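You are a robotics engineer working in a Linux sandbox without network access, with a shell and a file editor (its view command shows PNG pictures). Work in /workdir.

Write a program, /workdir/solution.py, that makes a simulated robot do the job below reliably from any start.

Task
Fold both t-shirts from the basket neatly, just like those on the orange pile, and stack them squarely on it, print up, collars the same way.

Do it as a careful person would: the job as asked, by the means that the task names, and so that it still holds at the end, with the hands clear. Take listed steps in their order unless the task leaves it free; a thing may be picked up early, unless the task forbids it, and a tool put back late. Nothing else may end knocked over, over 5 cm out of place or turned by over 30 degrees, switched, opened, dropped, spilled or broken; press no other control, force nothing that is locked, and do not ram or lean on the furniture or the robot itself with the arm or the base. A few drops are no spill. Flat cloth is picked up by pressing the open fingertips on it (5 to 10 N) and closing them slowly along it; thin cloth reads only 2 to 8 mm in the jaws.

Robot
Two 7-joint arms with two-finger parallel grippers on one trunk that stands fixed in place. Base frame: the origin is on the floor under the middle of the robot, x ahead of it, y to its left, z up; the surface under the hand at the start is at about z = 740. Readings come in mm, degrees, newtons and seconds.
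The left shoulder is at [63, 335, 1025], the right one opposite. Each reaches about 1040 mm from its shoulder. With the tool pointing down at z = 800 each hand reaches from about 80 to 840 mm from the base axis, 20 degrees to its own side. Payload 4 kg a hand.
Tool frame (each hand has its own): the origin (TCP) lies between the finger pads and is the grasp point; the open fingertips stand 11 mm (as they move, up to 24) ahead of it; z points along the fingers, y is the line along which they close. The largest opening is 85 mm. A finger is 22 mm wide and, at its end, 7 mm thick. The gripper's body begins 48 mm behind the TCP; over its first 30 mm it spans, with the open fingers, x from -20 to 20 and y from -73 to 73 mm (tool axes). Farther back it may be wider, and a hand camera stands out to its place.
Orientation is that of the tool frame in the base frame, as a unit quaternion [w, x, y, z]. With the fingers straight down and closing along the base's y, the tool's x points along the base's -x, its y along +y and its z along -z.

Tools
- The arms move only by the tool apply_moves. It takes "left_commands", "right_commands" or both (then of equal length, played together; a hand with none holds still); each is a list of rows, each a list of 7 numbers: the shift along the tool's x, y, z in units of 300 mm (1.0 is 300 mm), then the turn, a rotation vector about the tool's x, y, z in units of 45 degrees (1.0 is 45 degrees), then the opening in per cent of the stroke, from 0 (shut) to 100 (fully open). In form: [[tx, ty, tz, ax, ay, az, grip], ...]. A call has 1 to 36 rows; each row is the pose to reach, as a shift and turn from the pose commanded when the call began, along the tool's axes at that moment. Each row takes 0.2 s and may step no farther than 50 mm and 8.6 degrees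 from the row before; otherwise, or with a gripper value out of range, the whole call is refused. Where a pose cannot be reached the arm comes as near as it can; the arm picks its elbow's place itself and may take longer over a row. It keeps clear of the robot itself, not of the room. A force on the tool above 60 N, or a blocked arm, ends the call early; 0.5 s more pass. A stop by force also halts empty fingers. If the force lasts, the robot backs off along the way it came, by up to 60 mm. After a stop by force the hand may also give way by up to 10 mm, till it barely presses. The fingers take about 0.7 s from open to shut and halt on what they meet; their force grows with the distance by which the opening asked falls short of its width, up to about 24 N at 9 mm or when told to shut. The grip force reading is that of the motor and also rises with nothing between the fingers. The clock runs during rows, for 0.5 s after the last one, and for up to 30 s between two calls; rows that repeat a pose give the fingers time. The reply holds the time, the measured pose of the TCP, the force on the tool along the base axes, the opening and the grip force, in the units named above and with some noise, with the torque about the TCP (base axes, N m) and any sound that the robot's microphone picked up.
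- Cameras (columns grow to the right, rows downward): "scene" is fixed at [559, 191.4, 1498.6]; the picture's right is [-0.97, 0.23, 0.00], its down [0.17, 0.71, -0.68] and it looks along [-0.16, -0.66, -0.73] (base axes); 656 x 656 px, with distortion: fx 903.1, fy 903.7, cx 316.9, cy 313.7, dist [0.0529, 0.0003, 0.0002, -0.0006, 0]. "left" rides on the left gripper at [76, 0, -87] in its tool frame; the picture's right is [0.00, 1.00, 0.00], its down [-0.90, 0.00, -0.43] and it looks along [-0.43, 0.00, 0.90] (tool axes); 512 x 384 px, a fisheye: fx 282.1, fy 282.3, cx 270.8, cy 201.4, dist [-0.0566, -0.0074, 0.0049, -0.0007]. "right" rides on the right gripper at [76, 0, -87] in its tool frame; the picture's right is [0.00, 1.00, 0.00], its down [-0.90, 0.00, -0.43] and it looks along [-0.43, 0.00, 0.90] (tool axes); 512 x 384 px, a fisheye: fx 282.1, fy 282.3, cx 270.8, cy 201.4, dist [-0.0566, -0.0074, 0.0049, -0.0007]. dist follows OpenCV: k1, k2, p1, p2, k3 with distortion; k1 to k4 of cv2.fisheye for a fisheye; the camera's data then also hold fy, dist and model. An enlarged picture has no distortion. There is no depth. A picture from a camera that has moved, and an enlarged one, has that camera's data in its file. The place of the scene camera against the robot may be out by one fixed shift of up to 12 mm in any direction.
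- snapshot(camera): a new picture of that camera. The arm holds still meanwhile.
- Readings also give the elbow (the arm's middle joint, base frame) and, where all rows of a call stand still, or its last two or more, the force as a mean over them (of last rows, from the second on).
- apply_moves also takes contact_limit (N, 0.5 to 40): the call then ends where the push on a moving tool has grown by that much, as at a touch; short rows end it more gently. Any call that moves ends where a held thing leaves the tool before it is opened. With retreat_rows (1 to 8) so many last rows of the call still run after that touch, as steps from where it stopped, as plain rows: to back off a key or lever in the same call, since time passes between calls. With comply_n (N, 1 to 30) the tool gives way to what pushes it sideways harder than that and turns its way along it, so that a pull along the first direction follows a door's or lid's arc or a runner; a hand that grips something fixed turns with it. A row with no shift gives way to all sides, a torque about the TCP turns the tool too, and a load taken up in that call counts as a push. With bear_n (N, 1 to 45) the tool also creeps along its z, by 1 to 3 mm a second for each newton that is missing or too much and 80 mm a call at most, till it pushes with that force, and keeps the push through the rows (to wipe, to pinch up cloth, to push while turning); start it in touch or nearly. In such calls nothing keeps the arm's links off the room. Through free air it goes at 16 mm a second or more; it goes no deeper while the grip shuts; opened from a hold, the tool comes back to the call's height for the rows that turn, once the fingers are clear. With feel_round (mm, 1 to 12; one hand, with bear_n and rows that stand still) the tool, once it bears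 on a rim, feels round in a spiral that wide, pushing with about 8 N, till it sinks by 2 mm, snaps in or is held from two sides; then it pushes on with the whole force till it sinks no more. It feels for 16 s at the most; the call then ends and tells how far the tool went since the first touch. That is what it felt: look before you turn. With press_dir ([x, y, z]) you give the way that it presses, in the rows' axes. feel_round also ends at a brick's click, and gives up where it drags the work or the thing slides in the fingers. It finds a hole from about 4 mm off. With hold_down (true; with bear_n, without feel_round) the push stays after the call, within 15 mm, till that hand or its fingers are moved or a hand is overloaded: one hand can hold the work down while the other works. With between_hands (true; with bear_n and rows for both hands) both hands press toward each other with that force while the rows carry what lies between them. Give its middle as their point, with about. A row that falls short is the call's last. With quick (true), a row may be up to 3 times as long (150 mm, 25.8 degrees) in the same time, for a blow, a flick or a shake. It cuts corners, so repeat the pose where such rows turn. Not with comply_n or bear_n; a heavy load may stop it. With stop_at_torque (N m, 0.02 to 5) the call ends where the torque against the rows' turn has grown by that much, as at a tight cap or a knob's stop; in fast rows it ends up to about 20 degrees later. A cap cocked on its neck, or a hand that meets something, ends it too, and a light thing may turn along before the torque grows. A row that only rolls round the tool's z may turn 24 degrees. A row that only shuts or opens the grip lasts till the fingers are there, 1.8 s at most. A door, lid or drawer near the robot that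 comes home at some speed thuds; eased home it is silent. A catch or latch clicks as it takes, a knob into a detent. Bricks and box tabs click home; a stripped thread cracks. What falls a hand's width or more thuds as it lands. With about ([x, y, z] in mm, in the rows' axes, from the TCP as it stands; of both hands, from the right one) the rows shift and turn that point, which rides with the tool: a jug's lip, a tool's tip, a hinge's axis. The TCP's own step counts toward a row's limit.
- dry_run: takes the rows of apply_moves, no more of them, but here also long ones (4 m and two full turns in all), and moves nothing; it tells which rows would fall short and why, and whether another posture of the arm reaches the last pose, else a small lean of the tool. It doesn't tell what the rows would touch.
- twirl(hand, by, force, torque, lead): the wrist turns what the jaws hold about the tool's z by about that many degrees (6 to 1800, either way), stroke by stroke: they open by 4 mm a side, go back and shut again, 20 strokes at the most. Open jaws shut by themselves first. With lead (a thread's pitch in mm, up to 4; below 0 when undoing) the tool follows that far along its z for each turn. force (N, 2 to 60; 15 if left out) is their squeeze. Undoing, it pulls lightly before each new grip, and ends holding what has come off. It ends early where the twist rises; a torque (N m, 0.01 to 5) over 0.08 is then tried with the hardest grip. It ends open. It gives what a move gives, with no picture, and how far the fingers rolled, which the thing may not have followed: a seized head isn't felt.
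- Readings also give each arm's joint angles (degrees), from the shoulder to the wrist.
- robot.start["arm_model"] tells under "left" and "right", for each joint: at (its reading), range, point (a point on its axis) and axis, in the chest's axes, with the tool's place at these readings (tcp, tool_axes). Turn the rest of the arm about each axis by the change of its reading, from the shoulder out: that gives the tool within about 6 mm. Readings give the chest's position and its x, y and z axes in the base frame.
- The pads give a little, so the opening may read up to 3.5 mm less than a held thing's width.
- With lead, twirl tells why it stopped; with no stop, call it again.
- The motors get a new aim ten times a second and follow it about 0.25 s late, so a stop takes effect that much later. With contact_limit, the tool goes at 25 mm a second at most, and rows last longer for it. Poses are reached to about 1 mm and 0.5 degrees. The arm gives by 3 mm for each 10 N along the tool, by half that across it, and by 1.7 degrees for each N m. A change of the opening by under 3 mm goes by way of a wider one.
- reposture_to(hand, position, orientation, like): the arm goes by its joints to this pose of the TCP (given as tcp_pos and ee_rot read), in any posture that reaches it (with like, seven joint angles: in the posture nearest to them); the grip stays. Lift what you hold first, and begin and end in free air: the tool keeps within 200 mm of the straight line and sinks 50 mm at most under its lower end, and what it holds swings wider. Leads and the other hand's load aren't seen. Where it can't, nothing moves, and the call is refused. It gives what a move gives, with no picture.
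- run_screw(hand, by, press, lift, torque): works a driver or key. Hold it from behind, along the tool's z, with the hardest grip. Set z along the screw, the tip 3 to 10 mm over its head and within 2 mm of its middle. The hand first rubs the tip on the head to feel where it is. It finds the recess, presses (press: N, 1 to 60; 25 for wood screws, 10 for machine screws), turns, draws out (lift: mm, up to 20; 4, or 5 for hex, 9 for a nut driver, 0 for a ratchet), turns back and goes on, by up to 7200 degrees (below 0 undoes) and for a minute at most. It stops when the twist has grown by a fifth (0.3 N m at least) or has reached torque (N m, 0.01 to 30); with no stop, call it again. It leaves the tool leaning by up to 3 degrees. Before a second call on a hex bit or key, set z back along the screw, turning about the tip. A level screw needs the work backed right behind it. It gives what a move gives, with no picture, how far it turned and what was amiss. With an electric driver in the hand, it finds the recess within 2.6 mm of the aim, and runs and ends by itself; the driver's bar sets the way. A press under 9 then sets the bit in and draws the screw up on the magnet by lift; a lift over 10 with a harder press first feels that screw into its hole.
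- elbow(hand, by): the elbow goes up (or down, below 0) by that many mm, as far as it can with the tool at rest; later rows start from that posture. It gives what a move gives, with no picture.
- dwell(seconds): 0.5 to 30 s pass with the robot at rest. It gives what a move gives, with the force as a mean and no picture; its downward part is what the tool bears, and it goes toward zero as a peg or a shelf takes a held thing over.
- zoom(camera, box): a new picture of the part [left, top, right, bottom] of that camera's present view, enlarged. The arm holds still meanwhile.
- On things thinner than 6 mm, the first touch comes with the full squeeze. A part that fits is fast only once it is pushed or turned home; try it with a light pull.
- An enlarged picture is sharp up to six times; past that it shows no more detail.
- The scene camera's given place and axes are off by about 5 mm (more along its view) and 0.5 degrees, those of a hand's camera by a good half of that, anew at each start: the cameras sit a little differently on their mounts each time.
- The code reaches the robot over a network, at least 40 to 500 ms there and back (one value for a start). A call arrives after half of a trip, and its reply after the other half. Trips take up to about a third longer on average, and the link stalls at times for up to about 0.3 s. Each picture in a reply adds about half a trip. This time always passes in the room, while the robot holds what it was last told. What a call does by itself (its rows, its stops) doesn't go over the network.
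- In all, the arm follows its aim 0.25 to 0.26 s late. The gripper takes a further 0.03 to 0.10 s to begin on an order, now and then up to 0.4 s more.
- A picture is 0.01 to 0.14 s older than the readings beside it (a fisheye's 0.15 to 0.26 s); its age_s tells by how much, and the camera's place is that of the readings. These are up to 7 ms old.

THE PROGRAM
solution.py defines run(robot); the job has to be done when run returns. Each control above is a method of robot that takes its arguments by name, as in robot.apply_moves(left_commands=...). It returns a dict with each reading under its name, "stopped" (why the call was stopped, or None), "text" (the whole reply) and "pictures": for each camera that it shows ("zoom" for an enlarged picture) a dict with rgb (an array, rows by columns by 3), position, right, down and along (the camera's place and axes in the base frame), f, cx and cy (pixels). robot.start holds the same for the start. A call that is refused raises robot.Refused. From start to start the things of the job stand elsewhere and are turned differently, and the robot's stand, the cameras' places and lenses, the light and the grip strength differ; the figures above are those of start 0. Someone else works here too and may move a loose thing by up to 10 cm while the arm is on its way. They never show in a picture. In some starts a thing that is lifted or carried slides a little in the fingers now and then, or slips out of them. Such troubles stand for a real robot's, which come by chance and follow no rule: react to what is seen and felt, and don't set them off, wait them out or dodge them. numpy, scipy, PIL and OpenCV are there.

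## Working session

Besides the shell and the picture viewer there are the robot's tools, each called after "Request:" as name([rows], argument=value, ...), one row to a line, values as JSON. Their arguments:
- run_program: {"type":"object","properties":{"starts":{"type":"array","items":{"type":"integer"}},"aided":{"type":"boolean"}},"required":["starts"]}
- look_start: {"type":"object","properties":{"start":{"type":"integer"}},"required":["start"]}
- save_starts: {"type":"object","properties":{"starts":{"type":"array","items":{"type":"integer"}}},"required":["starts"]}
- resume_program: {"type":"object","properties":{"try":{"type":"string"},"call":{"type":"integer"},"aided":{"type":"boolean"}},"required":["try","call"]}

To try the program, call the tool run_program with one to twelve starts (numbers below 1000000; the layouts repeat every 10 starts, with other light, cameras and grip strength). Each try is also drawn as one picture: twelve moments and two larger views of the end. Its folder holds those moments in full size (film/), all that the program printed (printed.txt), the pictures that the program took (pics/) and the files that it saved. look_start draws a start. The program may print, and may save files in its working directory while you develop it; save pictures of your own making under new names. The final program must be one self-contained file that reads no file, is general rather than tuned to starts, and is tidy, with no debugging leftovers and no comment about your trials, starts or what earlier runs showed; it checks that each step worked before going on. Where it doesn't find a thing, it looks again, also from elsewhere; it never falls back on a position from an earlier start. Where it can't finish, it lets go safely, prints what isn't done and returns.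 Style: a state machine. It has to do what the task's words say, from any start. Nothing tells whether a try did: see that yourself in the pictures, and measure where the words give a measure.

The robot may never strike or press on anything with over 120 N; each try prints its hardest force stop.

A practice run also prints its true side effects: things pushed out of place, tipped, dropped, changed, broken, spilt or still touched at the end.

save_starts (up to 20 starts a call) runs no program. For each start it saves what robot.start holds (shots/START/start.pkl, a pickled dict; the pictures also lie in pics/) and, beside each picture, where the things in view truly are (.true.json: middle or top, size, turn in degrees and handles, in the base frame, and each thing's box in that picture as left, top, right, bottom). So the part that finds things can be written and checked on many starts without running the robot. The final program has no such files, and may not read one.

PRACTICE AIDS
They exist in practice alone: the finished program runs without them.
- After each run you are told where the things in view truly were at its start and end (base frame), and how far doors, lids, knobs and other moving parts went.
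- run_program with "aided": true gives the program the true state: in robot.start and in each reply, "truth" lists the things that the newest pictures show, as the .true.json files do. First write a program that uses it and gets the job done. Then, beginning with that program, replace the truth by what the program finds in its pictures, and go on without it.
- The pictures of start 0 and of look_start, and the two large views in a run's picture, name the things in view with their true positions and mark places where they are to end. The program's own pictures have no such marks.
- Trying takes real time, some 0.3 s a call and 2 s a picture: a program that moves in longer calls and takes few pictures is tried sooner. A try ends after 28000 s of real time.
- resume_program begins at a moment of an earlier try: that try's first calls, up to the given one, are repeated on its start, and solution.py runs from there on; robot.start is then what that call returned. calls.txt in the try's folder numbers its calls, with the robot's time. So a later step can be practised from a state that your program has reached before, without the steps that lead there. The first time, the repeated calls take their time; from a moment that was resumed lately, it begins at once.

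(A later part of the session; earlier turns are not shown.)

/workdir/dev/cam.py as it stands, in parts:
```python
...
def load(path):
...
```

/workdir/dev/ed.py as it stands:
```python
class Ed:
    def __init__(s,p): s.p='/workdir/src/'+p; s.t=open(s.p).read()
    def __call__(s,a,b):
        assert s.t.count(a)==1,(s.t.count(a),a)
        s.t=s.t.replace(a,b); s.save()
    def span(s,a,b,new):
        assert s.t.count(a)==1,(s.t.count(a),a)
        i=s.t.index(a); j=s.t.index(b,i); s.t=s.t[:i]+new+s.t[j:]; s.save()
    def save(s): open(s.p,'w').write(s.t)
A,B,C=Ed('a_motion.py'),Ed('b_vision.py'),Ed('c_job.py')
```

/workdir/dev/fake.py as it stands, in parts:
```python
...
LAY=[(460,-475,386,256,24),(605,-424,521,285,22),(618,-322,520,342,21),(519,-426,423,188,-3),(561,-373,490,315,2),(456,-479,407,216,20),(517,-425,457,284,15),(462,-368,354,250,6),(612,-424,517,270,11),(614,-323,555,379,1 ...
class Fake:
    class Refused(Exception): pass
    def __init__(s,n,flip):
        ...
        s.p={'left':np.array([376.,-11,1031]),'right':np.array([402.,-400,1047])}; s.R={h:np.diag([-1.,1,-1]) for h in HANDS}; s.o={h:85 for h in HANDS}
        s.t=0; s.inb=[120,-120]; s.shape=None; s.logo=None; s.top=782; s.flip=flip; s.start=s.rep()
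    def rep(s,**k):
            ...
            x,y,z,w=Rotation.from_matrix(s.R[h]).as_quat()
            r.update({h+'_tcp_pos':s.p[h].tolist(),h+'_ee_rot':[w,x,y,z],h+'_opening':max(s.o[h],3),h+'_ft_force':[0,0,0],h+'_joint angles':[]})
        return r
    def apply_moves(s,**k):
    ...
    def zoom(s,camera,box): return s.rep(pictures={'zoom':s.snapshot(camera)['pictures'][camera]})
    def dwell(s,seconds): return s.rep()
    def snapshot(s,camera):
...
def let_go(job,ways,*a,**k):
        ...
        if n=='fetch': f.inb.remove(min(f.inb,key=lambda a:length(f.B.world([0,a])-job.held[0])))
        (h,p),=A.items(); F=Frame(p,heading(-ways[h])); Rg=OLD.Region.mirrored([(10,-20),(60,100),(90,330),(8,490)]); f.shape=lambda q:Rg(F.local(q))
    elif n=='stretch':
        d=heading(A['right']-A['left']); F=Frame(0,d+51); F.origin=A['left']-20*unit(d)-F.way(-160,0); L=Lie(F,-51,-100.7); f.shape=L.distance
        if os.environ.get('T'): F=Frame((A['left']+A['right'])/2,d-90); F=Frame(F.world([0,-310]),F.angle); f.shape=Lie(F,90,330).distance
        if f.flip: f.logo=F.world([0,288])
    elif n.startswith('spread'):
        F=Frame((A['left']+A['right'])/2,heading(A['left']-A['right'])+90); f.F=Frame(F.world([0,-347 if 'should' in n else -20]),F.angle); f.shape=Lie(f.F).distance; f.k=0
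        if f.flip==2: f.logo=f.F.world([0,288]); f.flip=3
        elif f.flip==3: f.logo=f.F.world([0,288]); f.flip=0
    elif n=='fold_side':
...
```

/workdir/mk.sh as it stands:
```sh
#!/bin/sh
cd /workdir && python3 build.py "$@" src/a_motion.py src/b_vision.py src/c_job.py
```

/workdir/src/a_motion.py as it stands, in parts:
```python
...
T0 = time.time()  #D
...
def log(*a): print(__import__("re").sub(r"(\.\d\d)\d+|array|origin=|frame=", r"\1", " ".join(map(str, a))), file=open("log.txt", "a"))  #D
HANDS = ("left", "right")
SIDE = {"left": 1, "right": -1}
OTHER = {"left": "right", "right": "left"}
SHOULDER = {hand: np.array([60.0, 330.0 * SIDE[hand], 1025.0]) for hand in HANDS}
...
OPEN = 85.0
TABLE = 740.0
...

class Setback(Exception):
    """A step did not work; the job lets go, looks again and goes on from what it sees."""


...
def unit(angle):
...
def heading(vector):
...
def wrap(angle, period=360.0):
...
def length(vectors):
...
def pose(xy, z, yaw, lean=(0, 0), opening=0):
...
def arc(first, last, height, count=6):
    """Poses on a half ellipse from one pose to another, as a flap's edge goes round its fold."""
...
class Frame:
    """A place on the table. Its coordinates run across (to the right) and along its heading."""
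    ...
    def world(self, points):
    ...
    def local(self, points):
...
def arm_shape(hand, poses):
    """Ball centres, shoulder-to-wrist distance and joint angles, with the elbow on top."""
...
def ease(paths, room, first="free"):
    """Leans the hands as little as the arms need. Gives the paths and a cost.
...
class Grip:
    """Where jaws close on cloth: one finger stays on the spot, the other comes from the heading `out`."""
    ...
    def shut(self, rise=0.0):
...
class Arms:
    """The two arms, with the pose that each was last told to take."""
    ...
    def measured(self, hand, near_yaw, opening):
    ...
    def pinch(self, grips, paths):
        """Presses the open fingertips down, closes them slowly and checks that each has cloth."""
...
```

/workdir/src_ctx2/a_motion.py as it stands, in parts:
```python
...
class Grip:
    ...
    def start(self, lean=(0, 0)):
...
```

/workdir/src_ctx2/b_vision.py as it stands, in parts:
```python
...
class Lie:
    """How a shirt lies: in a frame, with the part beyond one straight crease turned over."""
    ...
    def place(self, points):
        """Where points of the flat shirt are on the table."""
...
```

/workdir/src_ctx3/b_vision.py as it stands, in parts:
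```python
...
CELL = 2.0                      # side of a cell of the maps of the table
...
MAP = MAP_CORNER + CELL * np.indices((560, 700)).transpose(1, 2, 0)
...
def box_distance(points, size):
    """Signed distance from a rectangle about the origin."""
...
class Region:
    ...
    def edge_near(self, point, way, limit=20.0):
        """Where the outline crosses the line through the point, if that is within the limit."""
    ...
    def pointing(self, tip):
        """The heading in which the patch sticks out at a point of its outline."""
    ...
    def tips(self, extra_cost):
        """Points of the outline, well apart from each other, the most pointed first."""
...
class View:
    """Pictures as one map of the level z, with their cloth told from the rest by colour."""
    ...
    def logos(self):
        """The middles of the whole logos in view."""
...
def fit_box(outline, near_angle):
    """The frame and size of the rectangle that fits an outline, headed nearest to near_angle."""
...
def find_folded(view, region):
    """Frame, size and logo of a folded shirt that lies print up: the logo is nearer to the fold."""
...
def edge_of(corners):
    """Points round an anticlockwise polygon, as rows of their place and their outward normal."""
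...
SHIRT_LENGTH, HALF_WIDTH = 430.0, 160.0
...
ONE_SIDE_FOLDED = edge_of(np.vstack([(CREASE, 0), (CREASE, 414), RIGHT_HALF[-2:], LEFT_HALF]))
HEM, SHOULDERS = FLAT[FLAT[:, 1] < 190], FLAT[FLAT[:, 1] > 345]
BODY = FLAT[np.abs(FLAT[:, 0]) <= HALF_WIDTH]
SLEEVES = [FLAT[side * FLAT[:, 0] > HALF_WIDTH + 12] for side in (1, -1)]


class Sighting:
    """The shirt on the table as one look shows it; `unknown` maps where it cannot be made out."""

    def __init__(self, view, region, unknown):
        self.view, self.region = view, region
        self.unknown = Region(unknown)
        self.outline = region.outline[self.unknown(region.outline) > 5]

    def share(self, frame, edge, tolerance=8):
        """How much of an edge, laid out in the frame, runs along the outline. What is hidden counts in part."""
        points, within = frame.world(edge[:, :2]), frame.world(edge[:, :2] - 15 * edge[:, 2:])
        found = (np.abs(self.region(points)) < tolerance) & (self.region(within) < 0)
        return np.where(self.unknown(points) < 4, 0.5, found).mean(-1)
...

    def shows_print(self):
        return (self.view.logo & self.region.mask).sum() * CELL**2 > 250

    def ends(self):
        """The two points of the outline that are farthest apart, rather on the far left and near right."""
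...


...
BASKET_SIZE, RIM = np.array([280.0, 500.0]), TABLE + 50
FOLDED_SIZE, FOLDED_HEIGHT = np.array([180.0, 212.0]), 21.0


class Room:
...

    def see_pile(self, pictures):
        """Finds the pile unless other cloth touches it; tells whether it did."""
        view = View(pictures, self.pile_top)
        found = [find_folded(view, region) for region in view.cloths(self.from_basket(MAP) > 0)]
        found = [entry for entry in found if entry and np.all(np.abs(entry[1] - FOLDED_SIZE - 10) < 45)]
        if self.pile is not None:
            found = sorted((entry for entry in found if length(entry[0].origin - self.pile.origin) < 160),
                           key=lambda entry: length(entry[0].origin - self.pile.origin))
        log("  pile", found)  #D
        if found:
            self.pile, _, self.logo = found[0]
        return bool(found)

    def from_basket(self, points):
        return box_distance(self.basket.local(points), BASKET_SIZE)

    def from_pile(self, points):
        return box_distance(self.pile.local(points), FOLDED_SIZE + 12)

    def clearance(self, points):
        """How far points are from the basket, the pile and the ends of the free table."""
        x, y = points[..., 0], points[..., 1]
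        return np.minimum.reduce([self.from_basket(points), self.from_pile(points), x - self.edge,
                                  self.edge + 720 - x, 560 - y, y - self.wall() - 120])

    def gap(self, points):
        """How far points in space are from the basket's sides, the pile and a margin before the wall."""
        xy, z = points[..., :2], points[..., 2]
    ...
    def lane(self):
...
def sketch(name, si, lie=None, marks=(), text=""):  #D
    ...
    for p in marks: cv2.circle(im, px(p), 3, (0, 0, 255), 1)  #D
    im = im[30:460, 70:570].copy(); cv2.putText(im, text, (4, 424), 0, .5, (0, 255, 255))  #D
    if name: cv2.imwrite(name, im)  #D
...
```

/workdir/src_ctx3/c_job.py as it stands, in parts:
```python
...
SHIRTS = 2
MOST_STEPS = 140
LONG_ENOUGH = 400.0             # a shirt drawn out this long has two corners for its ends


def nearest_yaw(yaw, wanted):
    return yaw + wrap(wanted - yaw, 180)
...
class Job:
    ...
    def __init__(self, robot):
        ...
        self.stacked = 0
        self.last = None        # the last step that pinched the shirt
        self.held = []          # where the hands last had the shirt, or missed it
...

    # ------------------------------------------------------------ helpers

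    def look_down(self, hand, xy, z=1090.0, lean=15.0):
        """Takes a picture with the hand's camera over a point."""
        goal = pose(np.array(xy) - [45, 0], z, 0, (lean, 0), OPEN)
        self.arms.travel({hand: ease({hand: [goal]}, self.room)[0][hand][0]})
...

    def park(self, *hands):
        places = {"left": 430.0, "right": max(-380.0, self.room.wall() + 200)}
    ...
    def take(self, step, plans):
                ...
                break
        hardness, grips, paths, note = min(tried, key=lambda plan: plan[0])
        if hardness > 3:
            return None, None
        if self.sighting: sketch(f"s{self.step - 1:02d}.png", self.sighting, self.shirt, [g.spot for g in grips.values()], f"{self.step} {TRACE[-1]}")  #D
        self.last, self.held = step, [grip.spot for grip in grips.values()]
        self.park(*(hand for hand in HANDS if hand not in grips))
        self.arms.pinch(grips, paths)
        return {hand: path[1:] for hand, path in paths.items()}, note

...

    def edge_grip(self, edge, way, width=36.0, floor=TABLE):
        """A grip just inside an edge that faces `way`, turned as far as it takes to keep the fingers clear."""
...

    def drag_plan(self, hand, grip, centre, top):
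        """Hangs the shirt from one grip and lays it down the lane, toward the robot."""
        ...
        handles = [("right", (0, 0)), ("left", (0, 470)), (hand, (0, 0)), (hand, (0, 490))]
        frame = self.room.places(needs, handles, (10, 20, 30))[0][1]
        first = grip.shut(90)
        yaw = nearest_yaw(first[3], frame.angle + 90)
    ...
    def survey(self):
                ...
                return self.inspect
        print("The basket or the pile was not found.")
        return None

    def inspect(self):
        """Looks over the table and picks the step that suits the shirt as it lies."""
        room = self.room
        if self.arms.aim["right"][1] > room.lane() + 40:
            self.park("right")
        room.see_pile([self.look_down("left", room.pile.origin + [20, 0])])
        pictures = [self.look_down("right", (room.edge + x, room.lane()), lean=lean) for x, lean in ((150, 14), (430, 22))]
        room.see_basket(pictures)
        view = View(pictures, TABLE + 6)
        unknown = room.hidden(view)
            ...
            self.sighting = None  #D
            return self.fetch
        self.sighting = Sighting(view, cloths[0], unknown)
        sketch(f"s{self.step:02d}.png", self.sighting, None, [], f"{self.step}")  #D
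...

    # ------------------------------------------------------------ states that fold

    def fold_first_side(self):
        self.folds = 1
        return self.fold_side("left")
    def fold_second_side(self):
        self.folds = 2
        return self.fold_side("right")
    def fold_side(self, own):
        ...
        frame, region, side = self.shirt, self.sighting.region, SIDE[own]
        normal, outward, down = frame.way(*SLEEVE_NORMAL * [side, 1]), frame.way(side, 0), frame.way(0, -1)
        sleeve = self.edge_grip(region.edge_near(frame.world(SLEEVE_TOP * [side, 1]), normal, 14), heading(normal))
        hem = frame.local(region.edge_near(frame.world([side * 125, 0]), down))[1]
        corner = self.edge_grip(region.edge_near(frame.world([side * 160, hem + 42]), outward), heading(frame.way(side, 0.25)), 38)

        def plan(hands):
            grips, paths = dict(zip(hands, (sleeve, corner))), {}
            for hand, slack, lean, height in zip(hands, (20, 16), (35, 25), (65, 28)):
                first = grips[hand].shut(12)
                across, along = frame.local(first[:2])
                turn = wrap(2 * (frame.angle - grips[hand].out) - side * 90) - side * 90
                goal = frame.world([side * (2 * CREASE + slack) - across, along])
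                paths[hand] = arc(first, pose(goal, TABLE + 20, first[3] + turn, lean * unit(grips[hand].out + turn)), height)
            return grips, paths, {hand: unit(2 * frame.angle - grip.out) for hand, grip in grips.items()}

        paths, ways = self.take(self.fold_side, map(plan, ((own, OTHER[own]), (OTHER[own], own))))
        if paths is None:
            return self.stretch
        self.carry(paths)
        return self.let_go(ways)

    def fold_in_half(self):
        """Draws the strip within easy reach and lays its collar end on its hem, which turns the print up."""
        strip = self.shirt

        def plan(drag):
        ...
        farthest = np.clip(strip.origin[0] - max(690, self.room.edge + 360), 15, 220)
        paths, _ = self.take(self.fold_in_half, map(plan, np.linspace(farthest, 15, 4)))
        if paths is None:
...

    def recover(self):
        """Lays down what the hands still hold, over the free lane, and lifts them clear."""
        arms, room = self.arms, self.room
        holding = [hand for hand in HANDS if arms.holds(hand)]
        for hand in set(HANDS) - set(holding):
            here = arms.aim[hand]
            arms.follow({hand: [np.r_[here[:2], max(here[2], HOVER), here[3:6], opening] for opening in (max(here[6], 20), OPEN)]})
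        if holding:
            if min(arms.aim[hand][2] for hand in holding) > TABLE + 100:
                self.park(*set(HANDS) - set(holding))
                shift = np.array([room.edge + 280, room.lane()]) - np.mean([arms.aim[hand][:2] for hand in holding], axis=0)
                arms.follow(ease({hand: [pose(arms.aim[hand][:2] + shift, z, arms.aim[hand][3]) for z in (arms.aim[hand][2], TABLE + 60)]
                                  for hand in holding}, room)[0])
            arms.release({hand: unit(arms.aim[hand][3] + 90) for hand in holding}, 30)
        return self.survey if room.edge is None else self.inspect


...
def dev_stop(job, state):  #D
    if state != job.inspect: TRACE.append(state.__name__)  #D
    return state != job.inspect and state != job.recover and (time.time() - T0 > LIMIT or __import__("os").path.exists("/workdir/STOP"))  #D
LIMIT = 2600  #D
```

View /workdir/view/a.png

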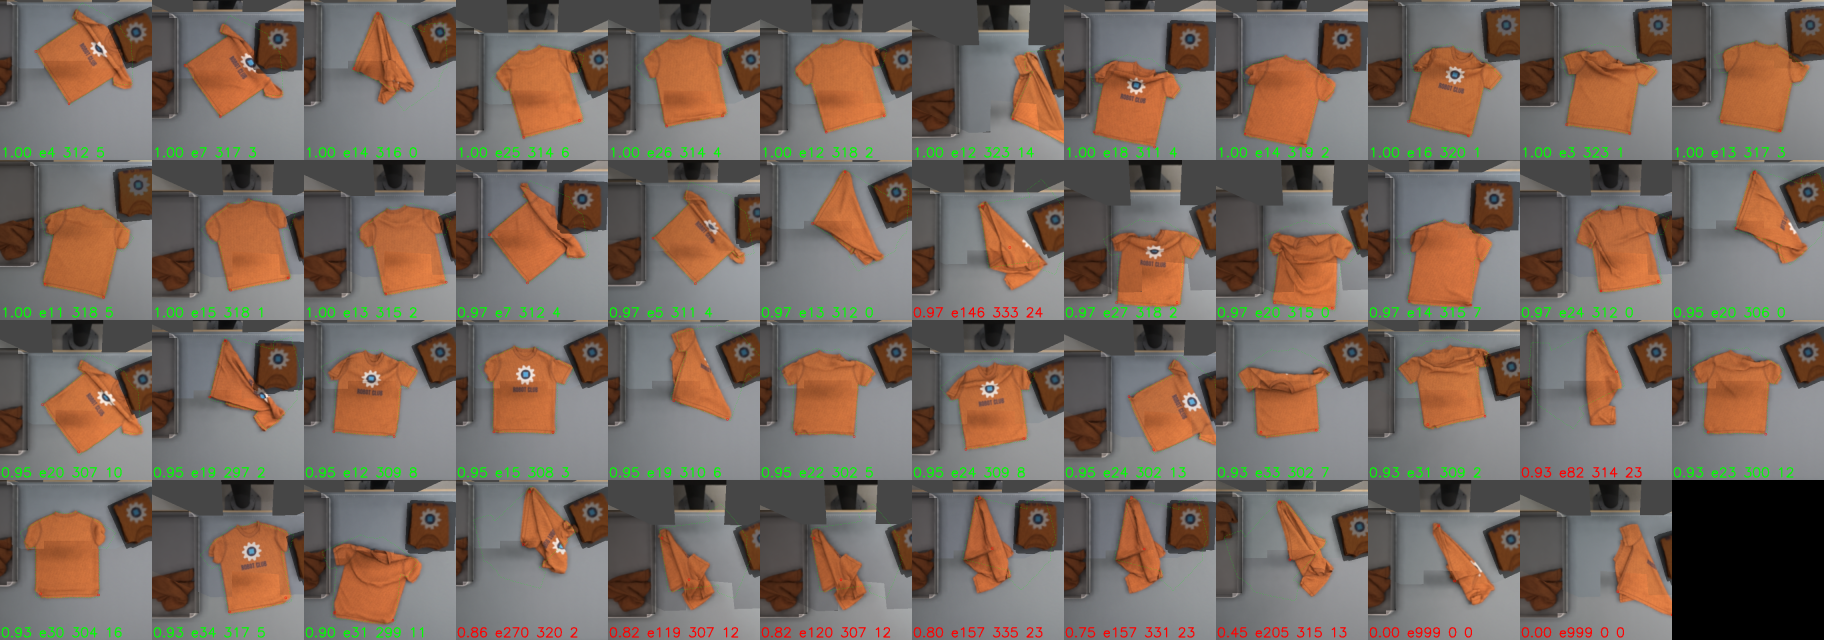

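```bash
cd /workdir && PYTHONPATH=dev python3 - <<'EOF'
from ed import *
A('''class Setback(Exception):''','''class OutOfReach(Exception):
    """The arms cannot do a step as the shirt lies; nothing has moved."""


class Setback(Exception):''')
# ---- vision
B('''HEM, SHOULDERS = FLAT[FLAT[:, 1] < 190], FLAT[FLAT[:, 1] > 345]
''','''HEM, SHOULDERS = FLAT[FLAT[:, 1] < 1], FLAT[FLAT[:, 1] > 345]
''')
B('''for side in (1, -1)]


class Sighting''','''for side in (1, -1)]
BOTH_SIDES_FOLDED = edge_of(np.vstack([(CREASE, 0), (CREASE, 414), RIGHT_HALF[-2:], LEFT_HALF[:2], (-CREASE, 414), (-CREASE, 0)]))
HEM_END, COLLAR_END = BOTH_SIDES_FOLDED[BOTH_SIDES_FOLDED[:, 1] < 80], BOTH_SIDES_FOLDED[BOTH_SIDES_FOLDED[:, 1] > 370]


@dataclass
class Hold:
    """An edge of the shirt that lies in the open: its two places to pinch, each a point and the way it faces."""
    places: list
    along: float                # from the hem to the pinches
    tail: float                 # from the hem to the edge that then hangs lowest
    print_up: bool


class Sighting''')
B.span('    def shows_print(self):','    def ends(self):','''    def shows_print(self, point, radius):
        """Whether ink shows near a point: pale within the outline, or blue or white at its rim."""
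        view, region = self.view, self.region
        pale = (region.field < -8) & (view.warmth < 0.7 * np.median(view.warmth[region.mask]))
        blue = (region.field < 45) & (view.warmth < -0.2)
        white = (region.field < 25) & (view.light > 1.5 * np.median(view.light[region.mask]))
        return ((pale | blue | white) & ~self.unknown.mask & (length(MAP - point) < radius)).sum() * CELL**2 > 200

    def hem(self):
        """The frame of a straight edge as long as the hem, with no cloth beyond its ends, if there is one."""
        frames = []
        for angle in range(0, 360, 2):
            across, along = Frame(0, angle).local(self.region.outline).T
            rim, deeper = along < along.min() + 25, along < along.min() + 70
            if abs(np.ptp(across[rim]) - 315) < 22 and np.ptp(across[deeper]) < np.ptp(across[rim]) + 19:
                frames.append(Frame(Frame(0, angle).way(across[rim].min() + np.ptp(across[rim]) / 2, np.median(along[rim])), angle))
        return max((frame for frame in frames if self.share(frame, HEM) > 0.88), key=lambda frame: self.share(frame, HEM, 4), default=None)

    def hold_by_hem(self, frame):
        outline = self.region.outline
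        corners = [outline[length(frame.local(outline) - [side * (HALF_WIDTH + 40), -40]).argmin()] for side in (1, -1)]
        return Hold([(corner, self.region.pointing(corner)) for corner in corners], 20, SHIRT_LENGTH,
                    self.shows_print(frame.world([0, 190]), 65))

    def hold_by_shoulders(self, frame):
        ways = {side: frame.way(*SLEEVE_NORMAL * [side, 1]) for side in (1, -1)}
        return Hold([(self.region.edge_near(frame.world([side * 172, 365]), way, 30), heading(way)) for side, way in ways.items()],
                    346, 0, self.shows_print(frame.world([0, 320]), 55))

''')
B.span('    def see_pile(self, pictures):','    def from_basket','''    def see_pile(self, pictures):
        """Tells whether the pile is in view: where it was, by its logo, or elsewhere, by its outline."""
        view = View(pictures, self.pile_top)
        if self.pile is not None and any(length(logo - self.logo) < 8 for logo in view.logos()):
            return True
        found = [find_folded(view, region) for region in view.cloths(self.from_basket(MAP) > 0)]
        found = [entry for entry in found if entry and np.all(np.abs(entry[1] - FOLDED_SIZE - 10) < 30)]
        if self.pile is not None:
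            found = sorted((entry for entry in found if length(entry[0].origin - self.pile.origin) < 160),
                           key=lambda entry: length(entry[0].origin - self.pile.origin))
        log("  pile", found)  #D
        if found:
            self.pile, _, self.logo = found[0]
        return bool(found)

    def see_pile_grown(self, pictures):
        """Tells whether the shirt last laid on the pile lies square on it, print over print."""
        view = View(pictures, self.pile_top + FOLDED_HEIGHT)
        for region, logo in itertools.product(view.cloths(), view.logos()):
            overhang = box_distance(self.pile.local(region.outline), FOLDED_SIZE).max()
            if region(logo) < 0: log("  top", self.pile.local(logo) - LOGO_PLACE, overhang, self.pile.local(region.outline).min(0), self.pile.local(region.outline).max(0))  #D
            if region(logo) < 0 and length(self.pile.local(logo) - LOGO_PLACE) < 30 and overhang < 32:
                self.logo = logo
                return True
        return False

''')
B('''FOLDED_SIZE, FOLDED_HEIGHT = np.array([180.0, 212.0]), 21.0''','''FOLDED_SIZE, FOLDED_HEIGHT = np.array([180.0, 212.0]), 21.0
LOGO_PLACE = np.array([0.0, -33.0])     # from the middle of a folded shirt''')

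# ---- job
C('''LONG_ENOUGH = 400.0             # a shirt drawn out this long has two corners for its ends
''','''LONG_ENOUGH = 400.0             # a shirt drawn out this long has two corners for its ends
MOST_CROSSING = 24.0            # how far the line between the hands may be turned past straight ahead
LOOSE, ONE_SIDE, STRIP, BUNDLE, LIFTED, PLACED = range(6)       # how far the work on a shirt has come
''')
C('MOST_STEPS = 140','MOST_STEPS = 220')
C.span('        self.last = None        #','    # ------------------------------------------------------------ helpers','''        self.stage = LOOSE
        self.last = None        # the last step that pinched the shirt
        self.held = []          # where the hands last had the shirt, or missed it
        self.tails = []         # the edge that hung lowest each time it was laid out
        self.misses = self.vain_looks = self.retakes = 0
        self.choices = iter(())
        self.sighting = self.shirt = self.hold = None

    def run(self):
        state = self.survey
        for self.step in range(MOST_STEPS):  #D
            log(f"== {self.step} {state.__name__} t={self.arms.reply['time_s']:.0f} real={time.time() - T0:.0f}")  #D
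            if dev_stop(self, state): return  #D
            try: state = state()  #D
            except OutOfReach: TRACE[-1] = f"({TRACE[-1]})"; state = next(self.choices, self.look_again)  #D
            except (Setback, self.robot.Refused) as trouble: log("SETBACK", trouble); TRACE.append(f"!{trouble}"); state = self.recover  #D
            if state is None: return  #D
        for steps_left in range(MOST_STEPS, 0, -1):
            try:
                state = state() if steps_left > 3 else self.finish()
            except OutOfReach:
                state = next(self.choices, self.look_again)
            except (Setback, self.robot.Refused):
                state = self.recover
            if state is None:
                return

''')
C('''goal = pose(np.array(xy) - [45, 0], z, 0, (lean, 0), OPEN)''','''goal = pose(np.array(xy) - [45, 0], z + 50 * self.vain_looks, 0, (lean, 0), OPEN)''')
C('''    def park(self, *hands):''','''    def glance(self, frame, edge, z):
        """Finds an edge near its expected place, past the cloth that both hands hold. Gives its frame, or None."""
        view = View([self.picture(hand) for hand in HANDS], z)
        for region in view.cloths():
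            sighting = Sighting(view, region, ~view.seen)
            found = sighting.refine(frame, edge)
            log("  glance", sighting.share(found, edge, 11), frame.local(found.world(edge[:, :2].mean(0))) - edge[:, :2].mean(0), found.angle - frame.angle); sketch(f"g{self.step:02d}.png", sighting, None, found.world(edge[::2, :2]), "glance")  #D
            if sighting.share(found, edge, 11) > 0.6 and length((found.world(edge[:, :2]) - frame.world(edge[:, :2])).mean(0)) < 35:
                return found
        return None

    def park(self, *hands):''')
C('''        hardness, grips, paths, note = min(tried, key=lambda plan: plan[0])
        if hardness > 3:
            return None, None
''','''        if not any(plan[0] < 3 for plan in tried):
            raise OutOfReach()
        _, grips, paths, note = min(tried, key=lambda plan: plan[0])
''')
C('''        self.last, self.held = step, [grip.spot for grip in grips.values()]
        self.park(*(hand for hand in HANDS if hand not in grips))
        self.arms.pinch(grips, paths)
''','''        self.held, self.misses = [grip.spot for grip in grips.values()], self.misses + 1
        self.park(*(hand for hand in HANDS if hand not in grips))
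        self.arms.pinch(grips, paths)
        self.last, self.misses, self.vain_looks = step, 0, 0
''')
C('''sketch(f"s{self.step - 1:02d}.png", self.sighting''','''sketch(f"s{self.seen_at:02d}.png", self.sighting''')
C.span('    def edge_grip(self','    def drag_plan','''    def edge_grip(self, hand, edge, way, width=36.0, floor=TABLE):
        """A grip just inside an edge that faces `way`, deeper after a miss.

        It is turned as far as it takes to keep the fingers clear, and level where the hand must lean to reach.
        """
        width += 10 * min(self.misses, 2)
        middle = edge - (width / 2 - 6) * unit(way)
        reach = middle - SHOULDER[hand][:2]
        lean = unit(heading(reach)) * max(0, length(reach) - 695) / 5.5

        def cost(turn):
            knuckles = middle + np.outer([-1, 1], unit(way + turn)) * (width / 2 + 15)
            clear = min(self.room.gap(np.c_[knuckles, [TABLE + 40] * 2]).min(), 32)
            return abs(turn) / 6 - clear + 2 * max(0, abs(lean @ unit(way + turn)) - 6)

        out = way + min(range(-90, 91, 5), key=cost)
        return Grip(middle - width / 2 * unit(out), out, width, floor)

    def tip_grip(self, hand, region, tip, floor=TABLE):
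        return self.edge_grip(hand, tip, region.pointing(tip), 38, floor)

''')
C('''        print("The basket or the pile was not found.")
        return None
''','''        print("The basket or the pile was not found.")
        return None

    def look_again(self):
        """Nothing was found that can be done: looks once more, from higher up."""
        self.vain_looks += 1
        return self.survey if self.vain_looks < 3 else self.finish
''')
C('''        room.see_basket(pictures)
        view = View(pictures, TABLE + 6)''','''        room.see_basket(pictures)
        view = View([*pictures, self.look_down("left", (room.edge + 430, room.lane() + 310), lean=22)], TABLE + 6)''')
C.span('''            return self.fetch
        self.sighting''','    # ------------------------------------------------------------ states that fold','''            self.choices = iter([self.check_pile if self.stage >= LIFTED else self.fetch])
        else:
            self.sighting = Sighting(view, cloths[0], unknown)
            sketch(f"s{self.step:02d}.png", self.sighting, None, [], f"{self.step}"); self.seen_at = self.step  #D
            self.choices = itertools.chain(self.foldings(), self.unfoldings())
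        return next(self.choices)

    def foldings(self):
        """The step that follows the folds begun, if the shirt has the shape that they should give it."""
        sighting = self.sighting
        if self.misses > 2:
            return
        if self.stage >= BUNDLE and 26000 < sighting.region.area < 52000:
            yield self.stack
        if self.stage >= STRIP:
            frame, size = fit_box(sighting.outline, self.shirt.angle)
            straight = np.mean(np.abs(box_distance(frame.local(sighting.outline), size)) < 10)
            log("  strip", frame, size, straight)  #D
            if straight > 0.8 and abs(size[0] - 2 * CREASE) < 22 and abs(size[1] - SHIRT_LENGTH) < 30:
                self.shirt = Frame(frame.world([0, -size[1] / 2]), frame.angle)
                yield self.fold_in_half
        if self.stage >= ONE_SIDE:
            self.shirt = sighting.refine(self.shirt, ONE_SIDE_FOLDED)
            log("  one side", self.shirt, sighting.share(self.shirt, ONE_SIDE_FOLDED, 11))  #D
            if sighting.share(self.shirt, ONE_SIDE_FOLDED, 11) > 0.75:
                yield self.fold_second_side

    def unfoldings(self):
        """The steps that make use of the edges that lie in the open, the best first."""
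        sighting, share = self.sighting, self.sighting.share
        self.stage = LOOSE
        if self.misses > 2:
            yield self.draw_out
        hem = sighting.hem()
        tops = [(sighting.match(edge), edge) for edge in (np.vstack([SHOULDERS, sleeve]) for sleeve in SLEEVES)]
        top, top_edge = max(tops, key=lambda entry: share(*entry))
        self.shirt = max((sighting.refine(frame, FLAT) for frame in (hem, top) if frame), key=lambda frame: share(frame, FLAT))
        body, sleeves = share(self.shirt, BODY), min(share(self.shirt, sleeve, 14) for sleeve in SLEEVES)
        log("  hem", hem, "top", top, share(top, top_edge), "body", body, "sleeves", sleeves, "long", length(np.diff(sighting.ends(), axis=0)))  #D
        leeway = 0.04 * min(len(self.tails), 5)
        if body > 0.92 - leeway and sleeves > 0.7 - 2 * leeway and abs(wrap(self.shirt.angle - 180)) < 45:
            if not sighting.shows_print(self.shirt.world([0, 260]), 90):
                yield self.fold_first_side

        holds = []
        if hem and not (self.last == self.spread and self.tails[-1] == SHIRT_LENGTH):
            holds.append(sighting.hold_by_hem(hem))
        if share(top, top_edge) > 0.775 or body > 0.75:
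            holds.append(sighting.hold_by_shoulders(self.shirt if body > 0.75 else top))
        log("  holds", holds)  #D
        for self.hold in holds:
            yield self.spread
        if self.last != self.turn_aside:
            for self.hold in holds:
                yield self.turn_aside
        if self.last != self.stretch and length(np.subtract(*sighting.ends())) > LONG_ENOUGH:
            yield self.stretch
        yield self.draw_out

    # ------------------------------------------------------------ states that unfold

    def fetch(self):
        """Takes a shirt out of the basket by a part that sticks out."""
        room = self.room
        pictures = [self.look_down("right", room.basket.world([-70, along])) for along in (110, -110)]
        room.see_basket(pictures)
        cloths = View(pictures, TABLE + 12).cloths(room.from_basket(MAP) < 0)
        if not cloths:
            return self.look_again

        def remoteness(points):
            return length(points - room.basket.origin) / 600 + sum(length(points - spot) < 60 for spot in self.held)

        cloth = min(cloths, key=lambda region: remoteness(region.centre))
        self.stage, self.tails, self.last = LOOSE, [], None
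        return self.drag(self.fetch, (self.drag_plan("right", self.tip_grip("right", cloth, tip, TABLE + 4), cloth.centre, 580, (0, 10))
                                      for tip in cloth.tips(remoteness)))

    def draw_out(self):
        """Hangs the shirt from the tip farthest from the last hold; its lowest point is then a corner."""
        region = self.sighting.region

        def dullness(points):
            apart = np.min([length(points - spot) for spot in self.held or [region.centre]], axis=0)
            return (self.sighting.unknown(points) < 8) + (self.room.clearance(points) < 10) - apart / 800

        return self.drag(self.draw_out, (self.drag_plan(hand, self.tip_grip(hand, region, tip), region.centre, 540, (10, 20, 30))
                                         for tip in region.tips(dullness)
                                         for hand in sorted(HANDS, key=lambda hand: length(tip - SHOULDER[hand][:2]))))

    def drag(self, step, plans):
        paths, frame = self.take(step, plans)
        self.carry(paths, step=46)
        return self.let_go({hand: frame.way(0, -1) for hand in paths})

    def stretch(self):
        """Holds the shirt taut by two opposite corners and lays it down with only that one crease."""
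        ends = [(end, self.sighting.region.pointing(end)) for end in self.sighting.ends()]
        return self.lay_sideways(self.stretch, ends, 250, 320, (105, 110, 115))

    def turn_aside(self):
        """Lays the open edge along the lane, where the hands can change ends and so turn the shirt over."""
        return self.lay_sideways(self.turn_aside, self.hold.places, 165 if self.hold.tail == 0 else 143, 260, (90, 95))

    def lay_sideways(self, step, places, widest, drop, angles):
        """Hangs the shirt from two places, draws them apart till it is taut and lays it down toward the left."""
        needs = [(side * across, along, clear, slack) for side in (1, -1) for across, along, clear, slack in
                 ((widest + 10, 0, 25, 8), (215, 20, 40, 15), (110, 15, 20, 15), (40, 50, 10, 30), (180, -200, 15, 20), (150, -drop, 40, 15))]
        handles = [("left", (widest - 15, 0)), ("right", (15 - widest, 0)), ("left", (widest - 50, -200)), ("right", (50, -270))]
        frame = self.room.places(needs, handles, angles)[0][1]
        places = sorted(places, key=lambda place: -place[0] @ unit(70))
        grips = {hand: self.edge_grip(hand, *place) for hand, place in zip(HANDS, places)}
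        half = length(grips["left"].spot - grips["right"].spot) / 2 - 5
        paths = swing_round(grips, frame, (half, 120 - drop, frame.angle), TABLE + 380)
        for hand, path in paths.items():
            path += [pose(frame.world([SIDE[hand] * half, along]), TABLE + z, path[-1][3])
                     for along, z in ((-drop, drop), (-50, 50), (0, 18))]
            for step_pose in path[1:]:
                step_pose[4:6] = frame.way(-SIDE[hand] * 10, 0)
        paths, _ = self.take(step, [(grips, paths, frame)])
        self.carry(paths, slice(4), step=46)

        apart = {hand: np.r_[frame.way(SIDE[hand], 0), np.zeros(5)] for hand in HANDS}
        self.carry({hand: [path[3] + (widest - half) * apart[hand]] for hand, path in paths.items()}, step=3, contact_limit=3)
        gained = length(self.arms.aim["left"][:2] - self.arms.aim["right"][:2]) / 2 - 4 - half
        log("  stretched", half, gained)  #D
        self.carry(ease({hand: path[4:] + gained * apart[hand] for hand, path in paths.items()}, self.room)[0])
        return self.let_go({hand: apart[hand][:2] for hand in HANDS})

    def spread(self):
        """Hangs the shirt from an open edge and lays it flat, print down and collar toward the robot."""
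        hold, tail = self.hold, self.hold.tail
        grips = {hand: self.edge_grip(hand, *place, 33) for hand, place in zip(HANDS, hold.places[::-1 if hold.print_up else 1])}
        span = grips["left"].spot - grips["right"].spot
        log("  span", heading(span), length(span))  #D
        if abs(wrap(heading(span) - 90)) > 90 + MOST_CROSSING:
            raise OutOfReach()
        half = min(length(span) / 2 + 6, 160 if tail == 0 else 139)
        drop, way = abs(hold.along - tail), np.sign(hold.along - tail)

        def plan(frame):
            paths = swing_round(grips, frame, (half, tail + way * 40, frame.angle + 90), TABLE + drop + 80)
            for hand, path in paths.items():
                side, yaw = SIDE[hand], path[-1][3]
                path += [pose(frame.world([side * half, tail + way * gone]), TABLE + z, yaw - side * way * toe, frame.way(-side * 10, -way * back))
                         for gone, z, toe, back in ((-30, drop + 35, 0, 0), (10, drop - 25, 0, 0), (drop - 50, 50, 15, 15), (drop, 17, 25, 25))]
            return grips, paths, frame

        needs = [(side * across, along, clear, slack) for side in (1, -1) for across, along, clear, slack in
                 ((160, 0, 20, 8), (185, 45, 25, 8), (160, 150, 15, 8), (197, 244, 8, 12), (240, 324, 10, 14),
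                  (178, 350, 34, 4), (205, 390, 20, 12), (110, 405, 15, 12), (55, SHIRT_LENGTH, 25, 8))]
        handles = [(hand, (side * across, along)) for hand, side in SIDE.items()
                   for across, along in ((130, 36), (172, 350), (-172, 330), (-130, 130))]
        places = self.room.places(needs, handles, range(165, 201, 5))
        places.sort(key=lambda place: place[0] + ((place[1].angle - 180) / 15)**2)
        paths, frame = self.take(self.spread, (plan(frame) for _, frame in places[:3]))
        self.tails.append(tail)
        self.carry(paths, slice(5))
        self.carry(paths, slice(5, None))
        return self.let_go({hand: frame.way(0, way) for hand in HANDS})

''')
C('def drag_plan(self, hand, grip, centre, top):','def drag_plan(self, hand, grip, centre, height, angles):')
C('''        frame = self.room.places(needs, handles, (10, 20, 30))[0][1]
        first = grip.shut(90)''','''        frame = self.room.places(needs, handles, angles)[0][1]
        first, top = grip.shut(90), TABLE + height''')
C('self.folds = 1','self.stage = ONE_SIDE'); C('self.folds = 2','self.stage = STRIP')
C.span('''        normal, outward, down = frame.way(*SLEEVE_NORMAL''','    def fold_in_half','''        normal, outward, down = frame.way(*SLEEVE_NORMAL * [side, 1]), frame.way(side, 0), frame.way(0, -1)
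        top, to_cuff = frame.world(SLEEVE_TOP * [side, 1]), unit(heading(normal) - side * 90)
        spare = (region.edge_near(top - 18 * normal + 35 * to_cuff, to_cuff, 35) - top) @ to_cuff - 24
        hem = frame.local(region.edge_near(frame.world([side * 125, 0]), down))[1]
        corner = region.edge_near(frame.world([side * HALF_WIDTH, hem + 42]), outward)

        def plan(hands, farther):
            sleeve = region.edge_near(top + farther * to_cuff, normal, 14)
            grips, paths = {hands[0]: self.edge_grip(hands[0], sleeve, heading(normal)),
                            hands[1]: self.edge_grip(hands[1], corner, heading(frame.way(side, 0.25)), 38)}, {}
            for hand, slack, lean in zip(hands, (20, 16), (35, 25)):
                first = grips[hand].shut(12)
                across, along = frame.local(first[:2])
                turn = wrap(2 * (frame.angle - grips[hand].out) - side * 90) - side * 90
                goal = frame.world([side * (2 * CREASE + slack) - across, along])
                last = pose(goal, TABLE + 20, first[3] + turn, lean * unit(grips[hand].out + turn))
                paths[hand] = arc(first, last, 0.8 * (side * across - CREASE) - 6)
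            return grips, paths, {hand: unit(2 * frame.angle - grip.out) for hand, grip in grips.items()}

        paths, ways = self.take(self.fold_side, (plan(hands, share * max(spare, 0))
                                                 for hands in ((own, OTHER[own]), (OTHER[own], own)) for share in (1, 0.5, 0)))
        self.carry(paths)
        return self.let_go(ways)

''')
C.span('''        paths, _ = self.take(self.fold_in_half''','    def recover(self):','''        paths, frame = self.take(self.fold_in_half, map(plan, np.linspace(farthest, 15, 6)))
        self.stage = BUNDLE
        self.carry(paths, slice(7))
        shift = (self.glance(frame, HEM_END, TABLE + 6) or frame).world([0, 25]) - frame.world([0, 25])
        for path in paths.values():
            path[7:, :2] += np.outer((0.7, 1, 1), shift)
        self.carry(ease({hand: path[6:] for hand, path in paths.items()}, self.room, "fixed")[0], slice(1, None))
        return self.let_go({hand: strip.way(0, -1) for hand in HANDS}, 50)

    # ------------------------------------------------------------ states that stack

    def stack(self):
        """Hangs the folded shirt from its open end and lays it on the pile, fold first."""
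        room = self.room
        self.park("right")
        if not room.see_pile([self.look_down("left", room.pile.origin + [20, 0])]):
            return self.look_again
        view = View([self.look_down("left", self.sighting.region.centre + [20, 0], 1060)], TABLE + 14)
        cloths = view.cloths(~room.hidden(view))
        found = cloths and find_folded(view, cloths[0])
        log("  bundle", found, found and box_distance(found[0].local(cloths[0].outline), FOLDED_SIZE).max())  #D
        if not found or box_distance(found[0].local(cloths[0].outline), FOLDED_SIZE).max() > 28:
            return next(self.choices)
        bundle, size, _ = found
        hang, carried = size[1] - 48, room.pile_top + size[1] + 15
        source, target = Frame(bundle.world([0, -size[1] / 2]), bundle.angle), Frame(room.pile.world([0, 10 - size[1] / 2]), room.pile.angle)

        def lay(frame, top):
            return [(frame, 15, carried, 0), (frame, 15, top + hang + 10, 0), (frame, 32, top + hang - 15, 0),
                    (frame, 0.62 * hang, top + 0.62 * hang, 10), (frame, hang - 15, top + 50, 20), (frame, hang, top + 20, 30)]

        def poses(steps):
            return {hand: [pose(frame.world([-side * 53, along]), z, frame.angle + 90, frame.way(side * 15, -back))
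                           for frame, along, z, back in steps] for hand, side in SIDE.items()}

        grips = {hand: Grip(source.world([-side * 51, hang]), source.angle, 56, lean=source.way(side * 15, 0)) for hand, side in SIDE.items()}
        lift = [(source, hang - 20, TABLE + 80, 0), (source, hang - 90, TABLE + 160, 0), (source, 20, carried, 0)]
        paths, _ = self.take(self.stack, [(grips, poses(lift + lay(target, room.pile_top)), target)])
        self.stage = LIFTED
        self.carry(paths, slice(3))
        self.carry(paths, slice(3, 4))
        pile = Frame(room.pile.world([0, FOLDED_SIZE[1] / 2 - SHIRT_LENGTH]), room.pile.angle)
        if self.glance(pile, COLLAR_END, room.pile_top) is None and self.retakes < 2:
            self.retakes += 1
            back = poses(lay(source, TABLE))
            for hand, path in back.items():
                for step_pose in path:
                    step_pose[3] = paths[hand][0, 3]
            self.carry(ease(back, room)[0], step=30)
            return self.let_go({hand: source.way(0, 1) for hand in HANDS}, 60)
        self.carry(paths, slice(4, None), step=30)
        self.stage = PLACED
        self.let_go({hand: target.way(0, 1) for hand in HANDS}, 60)
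        return self.check_pile

    def check_pile(self):
        room = self.room
        self.park("right")
        self.look_down("left", room.pile.origin + [20, 0]); self.robot.zoom(camera="left", box=[150, 30, 390, 270])  #D
        if not room.see_pile_grown([self.look_down("left", room.pile.origin + [20, 0])]):
            self.retakes += 1
            return self.take_off if self.retakes < 8 else self.finish
        if self.stage == PLACED:
            self.stacked += 1
            room.pile_top += FOLDED_HEIGHT
        self.stage = LOOSE
        return self.inspect if self.stacked < SHIRTS else self.finish

    def take_off(self):
        """Draws a badly laid shirt off the pile, reaching no deeper than it takes to get hold of it."""
        pile = self.room.pile
        self.sighting = None  #D
        grip = Grip(pile.world([0, -30]), pile.angle, 60, self.room.pile_top + max(3, 19 - 8 * self.misses), push=0)
        return self.drag(self.take_off, [self.drag_plan("left", grip, pile.origin, 540, (10, 20, 30))])

    # ------------------------------------------------------------ states that let go

''')
C('''    def recover(self):
        """Lays down''','''    def recover(self):
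        self.empty_hands()
        return self.survey if self.room.edge is None else self.inspect

    def finish(self):
        self.empty_hands()
        if self.room.edge is not None:
            self.park("right", "left")

    def empty_hands(self):
        """Lays down''')
C('''for hand in holding}, 30)
        return self.survey if room.edge is None else self.inspect
''','''for hand in holding}, 30)
''')
C('''state != job.inspect and state != job.recover and (''','''state not in (job.inspect, job.recover, job.check_pile, job.finish) and (''')
C('''    if state != job.inspect: TRACE.append(state.__name__)  #D''','''    if state != job.inspect: TRACE.append(state.__name__.replace("fold_", "").replace("_side", "") + ("SH"[job.hold.tail > 0] + "^" * job.hold.print_up if state in (job.spread, job.turn_aside) else ""))  #D''')
EOF
./mk.sh; cat > /tmp/t6.py <<'EOF'
import sys; sys.path[:0]=['/workdir/dev']
from cache import *
S.log=lambda *a:print(*a)
os.chdir('/tmp'); ims=[]
for s,a,b,P in((7,258,259,(352,251,5)),(3,261,262,(423,188,-3)),(9,307,308,(560,381,16))):
    J=Job.__new__(Job); J.step=s; J.picture=lambda h:load(f'/workdir/runs/018_start{s}/pics/{a if h=="left" else b}_{h}.png')
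    for d in ((50,0),(0,50),(0,0)):
        p=Frame(np.array(P[:2],float)+d,P[2]); print(s,d,J.glance(Frame(p.world([0,106-430]),p.angle),COLLAR_END,782) is not None)
    ims.append(cv2.imread(f'g{s:02d}.png'))
cv2.imwrite('/workdir/view/a.png',np.hstack(ims))
R=Room(); R.pile=Frame(np.array([352.,251]),5); print(R.see_pile_grown([load('/workdir/runs/018_start7/pics/264_left.png')]))
EOF
sed -i 's/im = im\[30:460, 70:570\]/im = im[30:460, 70:640]/' src/b_vision.py; ./mk.sh; python3 /tmp/t6.py
```

```text
  glance 0.8529411764705882 [ -8.4 -57.5] 1.3819602714264176
  glance 0.4411764705882353 [ 294.4 -229.2] 0.7060597535196349
  glance 0.0 [ 228.5 -165.2] -9.98991400116643
7 (50, 0) False
  glance 0.8529411764705882 [ 45.8 -12. ] 1.4403670790631073
  glance 0.4411764705882353 [ 359.1 -184. ] 1.7175240688909703
  glance 0.20588235294117646 [ 265.8 -114.3] -19.213752889423297
7 (0, 50) False
  glance 0.8529411764705882 [-4.1 -7.7] 1.4271146294912018
7 (0, 0) True
  glance 0.8529411764705882 [ -2.4 -54.4] 1.5038454788255575
  glance 0.8529411764705882 [ 314.5 -216. ] -12.242541578696255
3 (50, 0) False
  glance 0.8529411764705882 [44.9 -1.9] 1.5039735525358233
  glance 0.0 [ 370.8 -200.5] 1.7954441799715124
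3 (0, 50) False
  glance 0.8529411764705882 [-5.1 -4.5] 1.5037335933221585
3 (0, 0) True
  glance 0.7352941176470589 [-14.3 -52.1] 0.4370710925177477
  glance 0.29411764705882354 [ 280.8 -229. ] -380.00365293377394
  glance 0.8823529411764706 [-270.2 -238.8] 367.40936924565545
9 (50, 0) False
  glance 0.7352941176470589 [ 49.3 -18.1] 0.20991170006858795
  glance 0.20588235294117646 [ 379.2 -198.8] -383.34126670042303
  glance 0.8823529411764706 [-208.3 -204.5] 367.3372964703471
9 (0, 50) False
  glance 0.7352941176470589 [-0.5 -4. ] 0.43672954342064685
9 (0, 0) True
  top [  2.8 -11.4] 15.424212050419996 [ -91.7 -121.4] [101.4 104.8]
True
```

View /workdir/view/a.png

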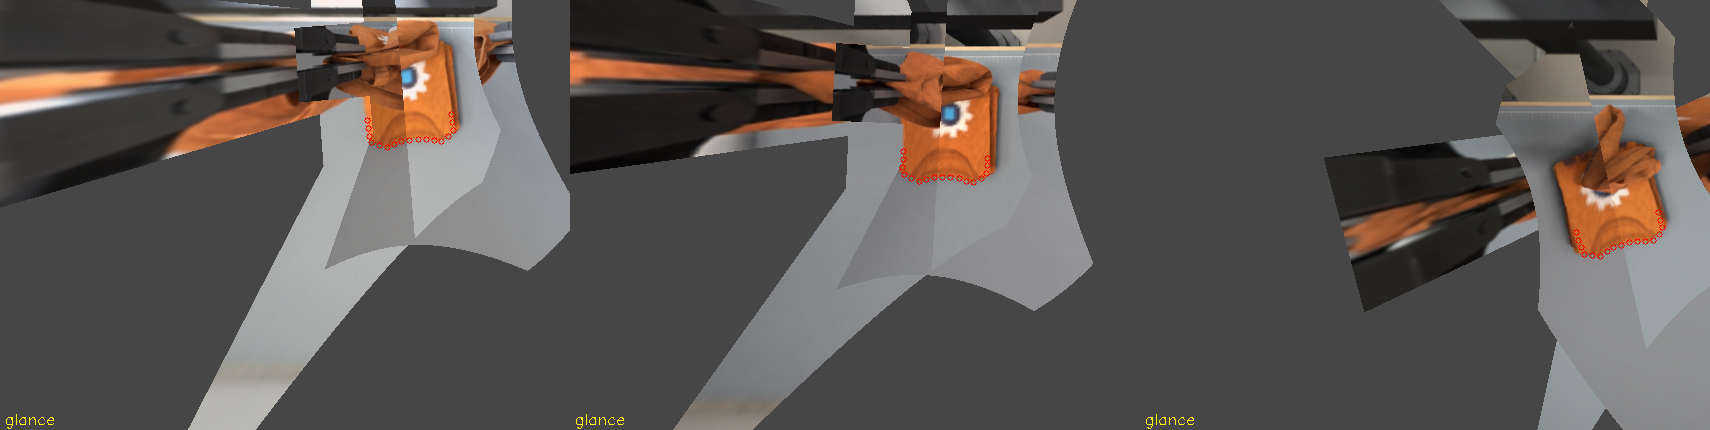

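```bash
cd /workdir && python3 - <<'EOF'
t=open('dev/fake.py').read()
t=t.replace("s.start=s.rep()","s.start=s.rep(arm_model=MODEL); s.start['chest position']=[0,0,1025]")
t=t.replace("class Fake:","import pickle; MODEL=pickle.load(open('/workdir/shots/5/start.pkl','rb'))['arm_model']\nclass Fake:")
t=t.replace("""h+'_ft_force':[0,0,0],h+'_joint angles':[]})
""","""h+'_ft_force':[0,0,0]})
            a=Arms.__new__(Arms); a.reply=r; b,_,q=arm_shape(h,a.measured(h,0,0)); r[h+'_joint angles']=q[0]; r[h+'_elbow']=b[0,16]
""")
t=t.replace("    def dwell(","    def elbow(s,hand,by): return s.rep()\n    def dwell(")
t=t.replace("""f.shape=lambda q:Rg(F.local(q))
""","""f.shape=lambda q:Rg(F.local(q))
        if n=='fetch' and len(f.inb)==1 and not os.environ.get('T'):
            F=Frame(F.origin,F.angle+90); F=Frame(F.world([205,-320]),F.angle); f.shape=Lie(F,-90,-240).distance; f.logo=F.world([0,288]) if f.flip<2 else None
""")
t=t.replace("""    elif n.startswith('spread'):""","""    elif n=='turn_aside':
        F=Frame((A['left']+A['right'])/2,heading(A['left']-A['right'])+(90 if job.hold.tail==0 else -90)); F=Frame(F.world([0,-job.hold.along]),F.angle)
        f.shape=(Lie(F,-90,-100) if job.hold.tail==0 else Lie(F,90,270)).distance; f.logo=F.world([0,288 if job.hold.tail==0 else 215]) if job.hold.print_up else None
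    elif n.startswith('spread'):""")
t=t.replace("-347 if 'should' in n else -20","-job.hold.along").replace("f.flip=3\n        elif f.flip==3: f.logo=f.F.world([0,288]); f.flip=0","f.flip=0")
open('dev/fake.py','w').write(t)
EOF
(timeout 560 python3 dev/fake.py 00 10 20 30 40 22 > /tmp/f1.txt 2>&1 & timeout 560 python3 dev/fake.py 50 60 70 80 90 72 > /tmp/f2.txt 2>&1; wait); cat /tmp/f1.txt /tmp/f2.txt | cut -c1-300 | tail -40
```

```text
00 Traceback (most recent call last):
  File "/workdir/dev/fake.py", line 77, in <module>
    print(a,end=' '); S.run(Fake(n,flip))
                      ~~~~~^^^^^^^^^^^^^^
  File "/workdir/solution.py", line 1273, in run
    job.run()
    ~~~~~~~^^
  File "/workdir/solution.py", line 809, in run
    if dev_stop(self, state): return  #D
       ~~~~~~~~^^^^^^^^^^^^^
  File "/workdir/solution.py", line 1283, in dev_stop
    if state != job.inspect: TRACE.append(state.__name__.replace("fold_", "").replace("_side", "") + ("SH"[job.hold.tail > 0] + "^" * job.hold.print_up if state in (job.spread, job.turn_aside) else ""))  #D
                                                                                                                                ~~~~^~~~~~~~~~~~~~~~~~~
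TypeError: can't multiply sequence by non-int of type 'numpy.bool'
50 Traceback (most recent call last):
  File "/workdir/dev/fake.py", line 77, in <module>
    print(a,end=' '); S.run(Fake(n,flip))
                      ~~~~~^^^^^^^^^^^^^^
  File "/workdir/solution.py", line 1273, in run
    job.run()
    ~~~~~~~^^
  File "/workdir/solution.py", line 809, in run
    if dev_stop(self, state): return  #D
       ~~~~~~~~^^^^^^^^^^^^^
  File "/workdir/solution.py", line 1283, in dev_stop
    if state != job.inspect: TRACE.append(state.__name__.replace("fold_", "").replace("_side", "") + ("SH"[job.hold.tail > 0] + "^" * job.hold.print_up if state in (job.spread, job.turn_aside) else ""))  #D
                                                                                                                                ~~~~^~~~~~~~~~~~~~~~~~~
TypeError: can't multiply sequence by non-int of type 'numpy.bool'
```

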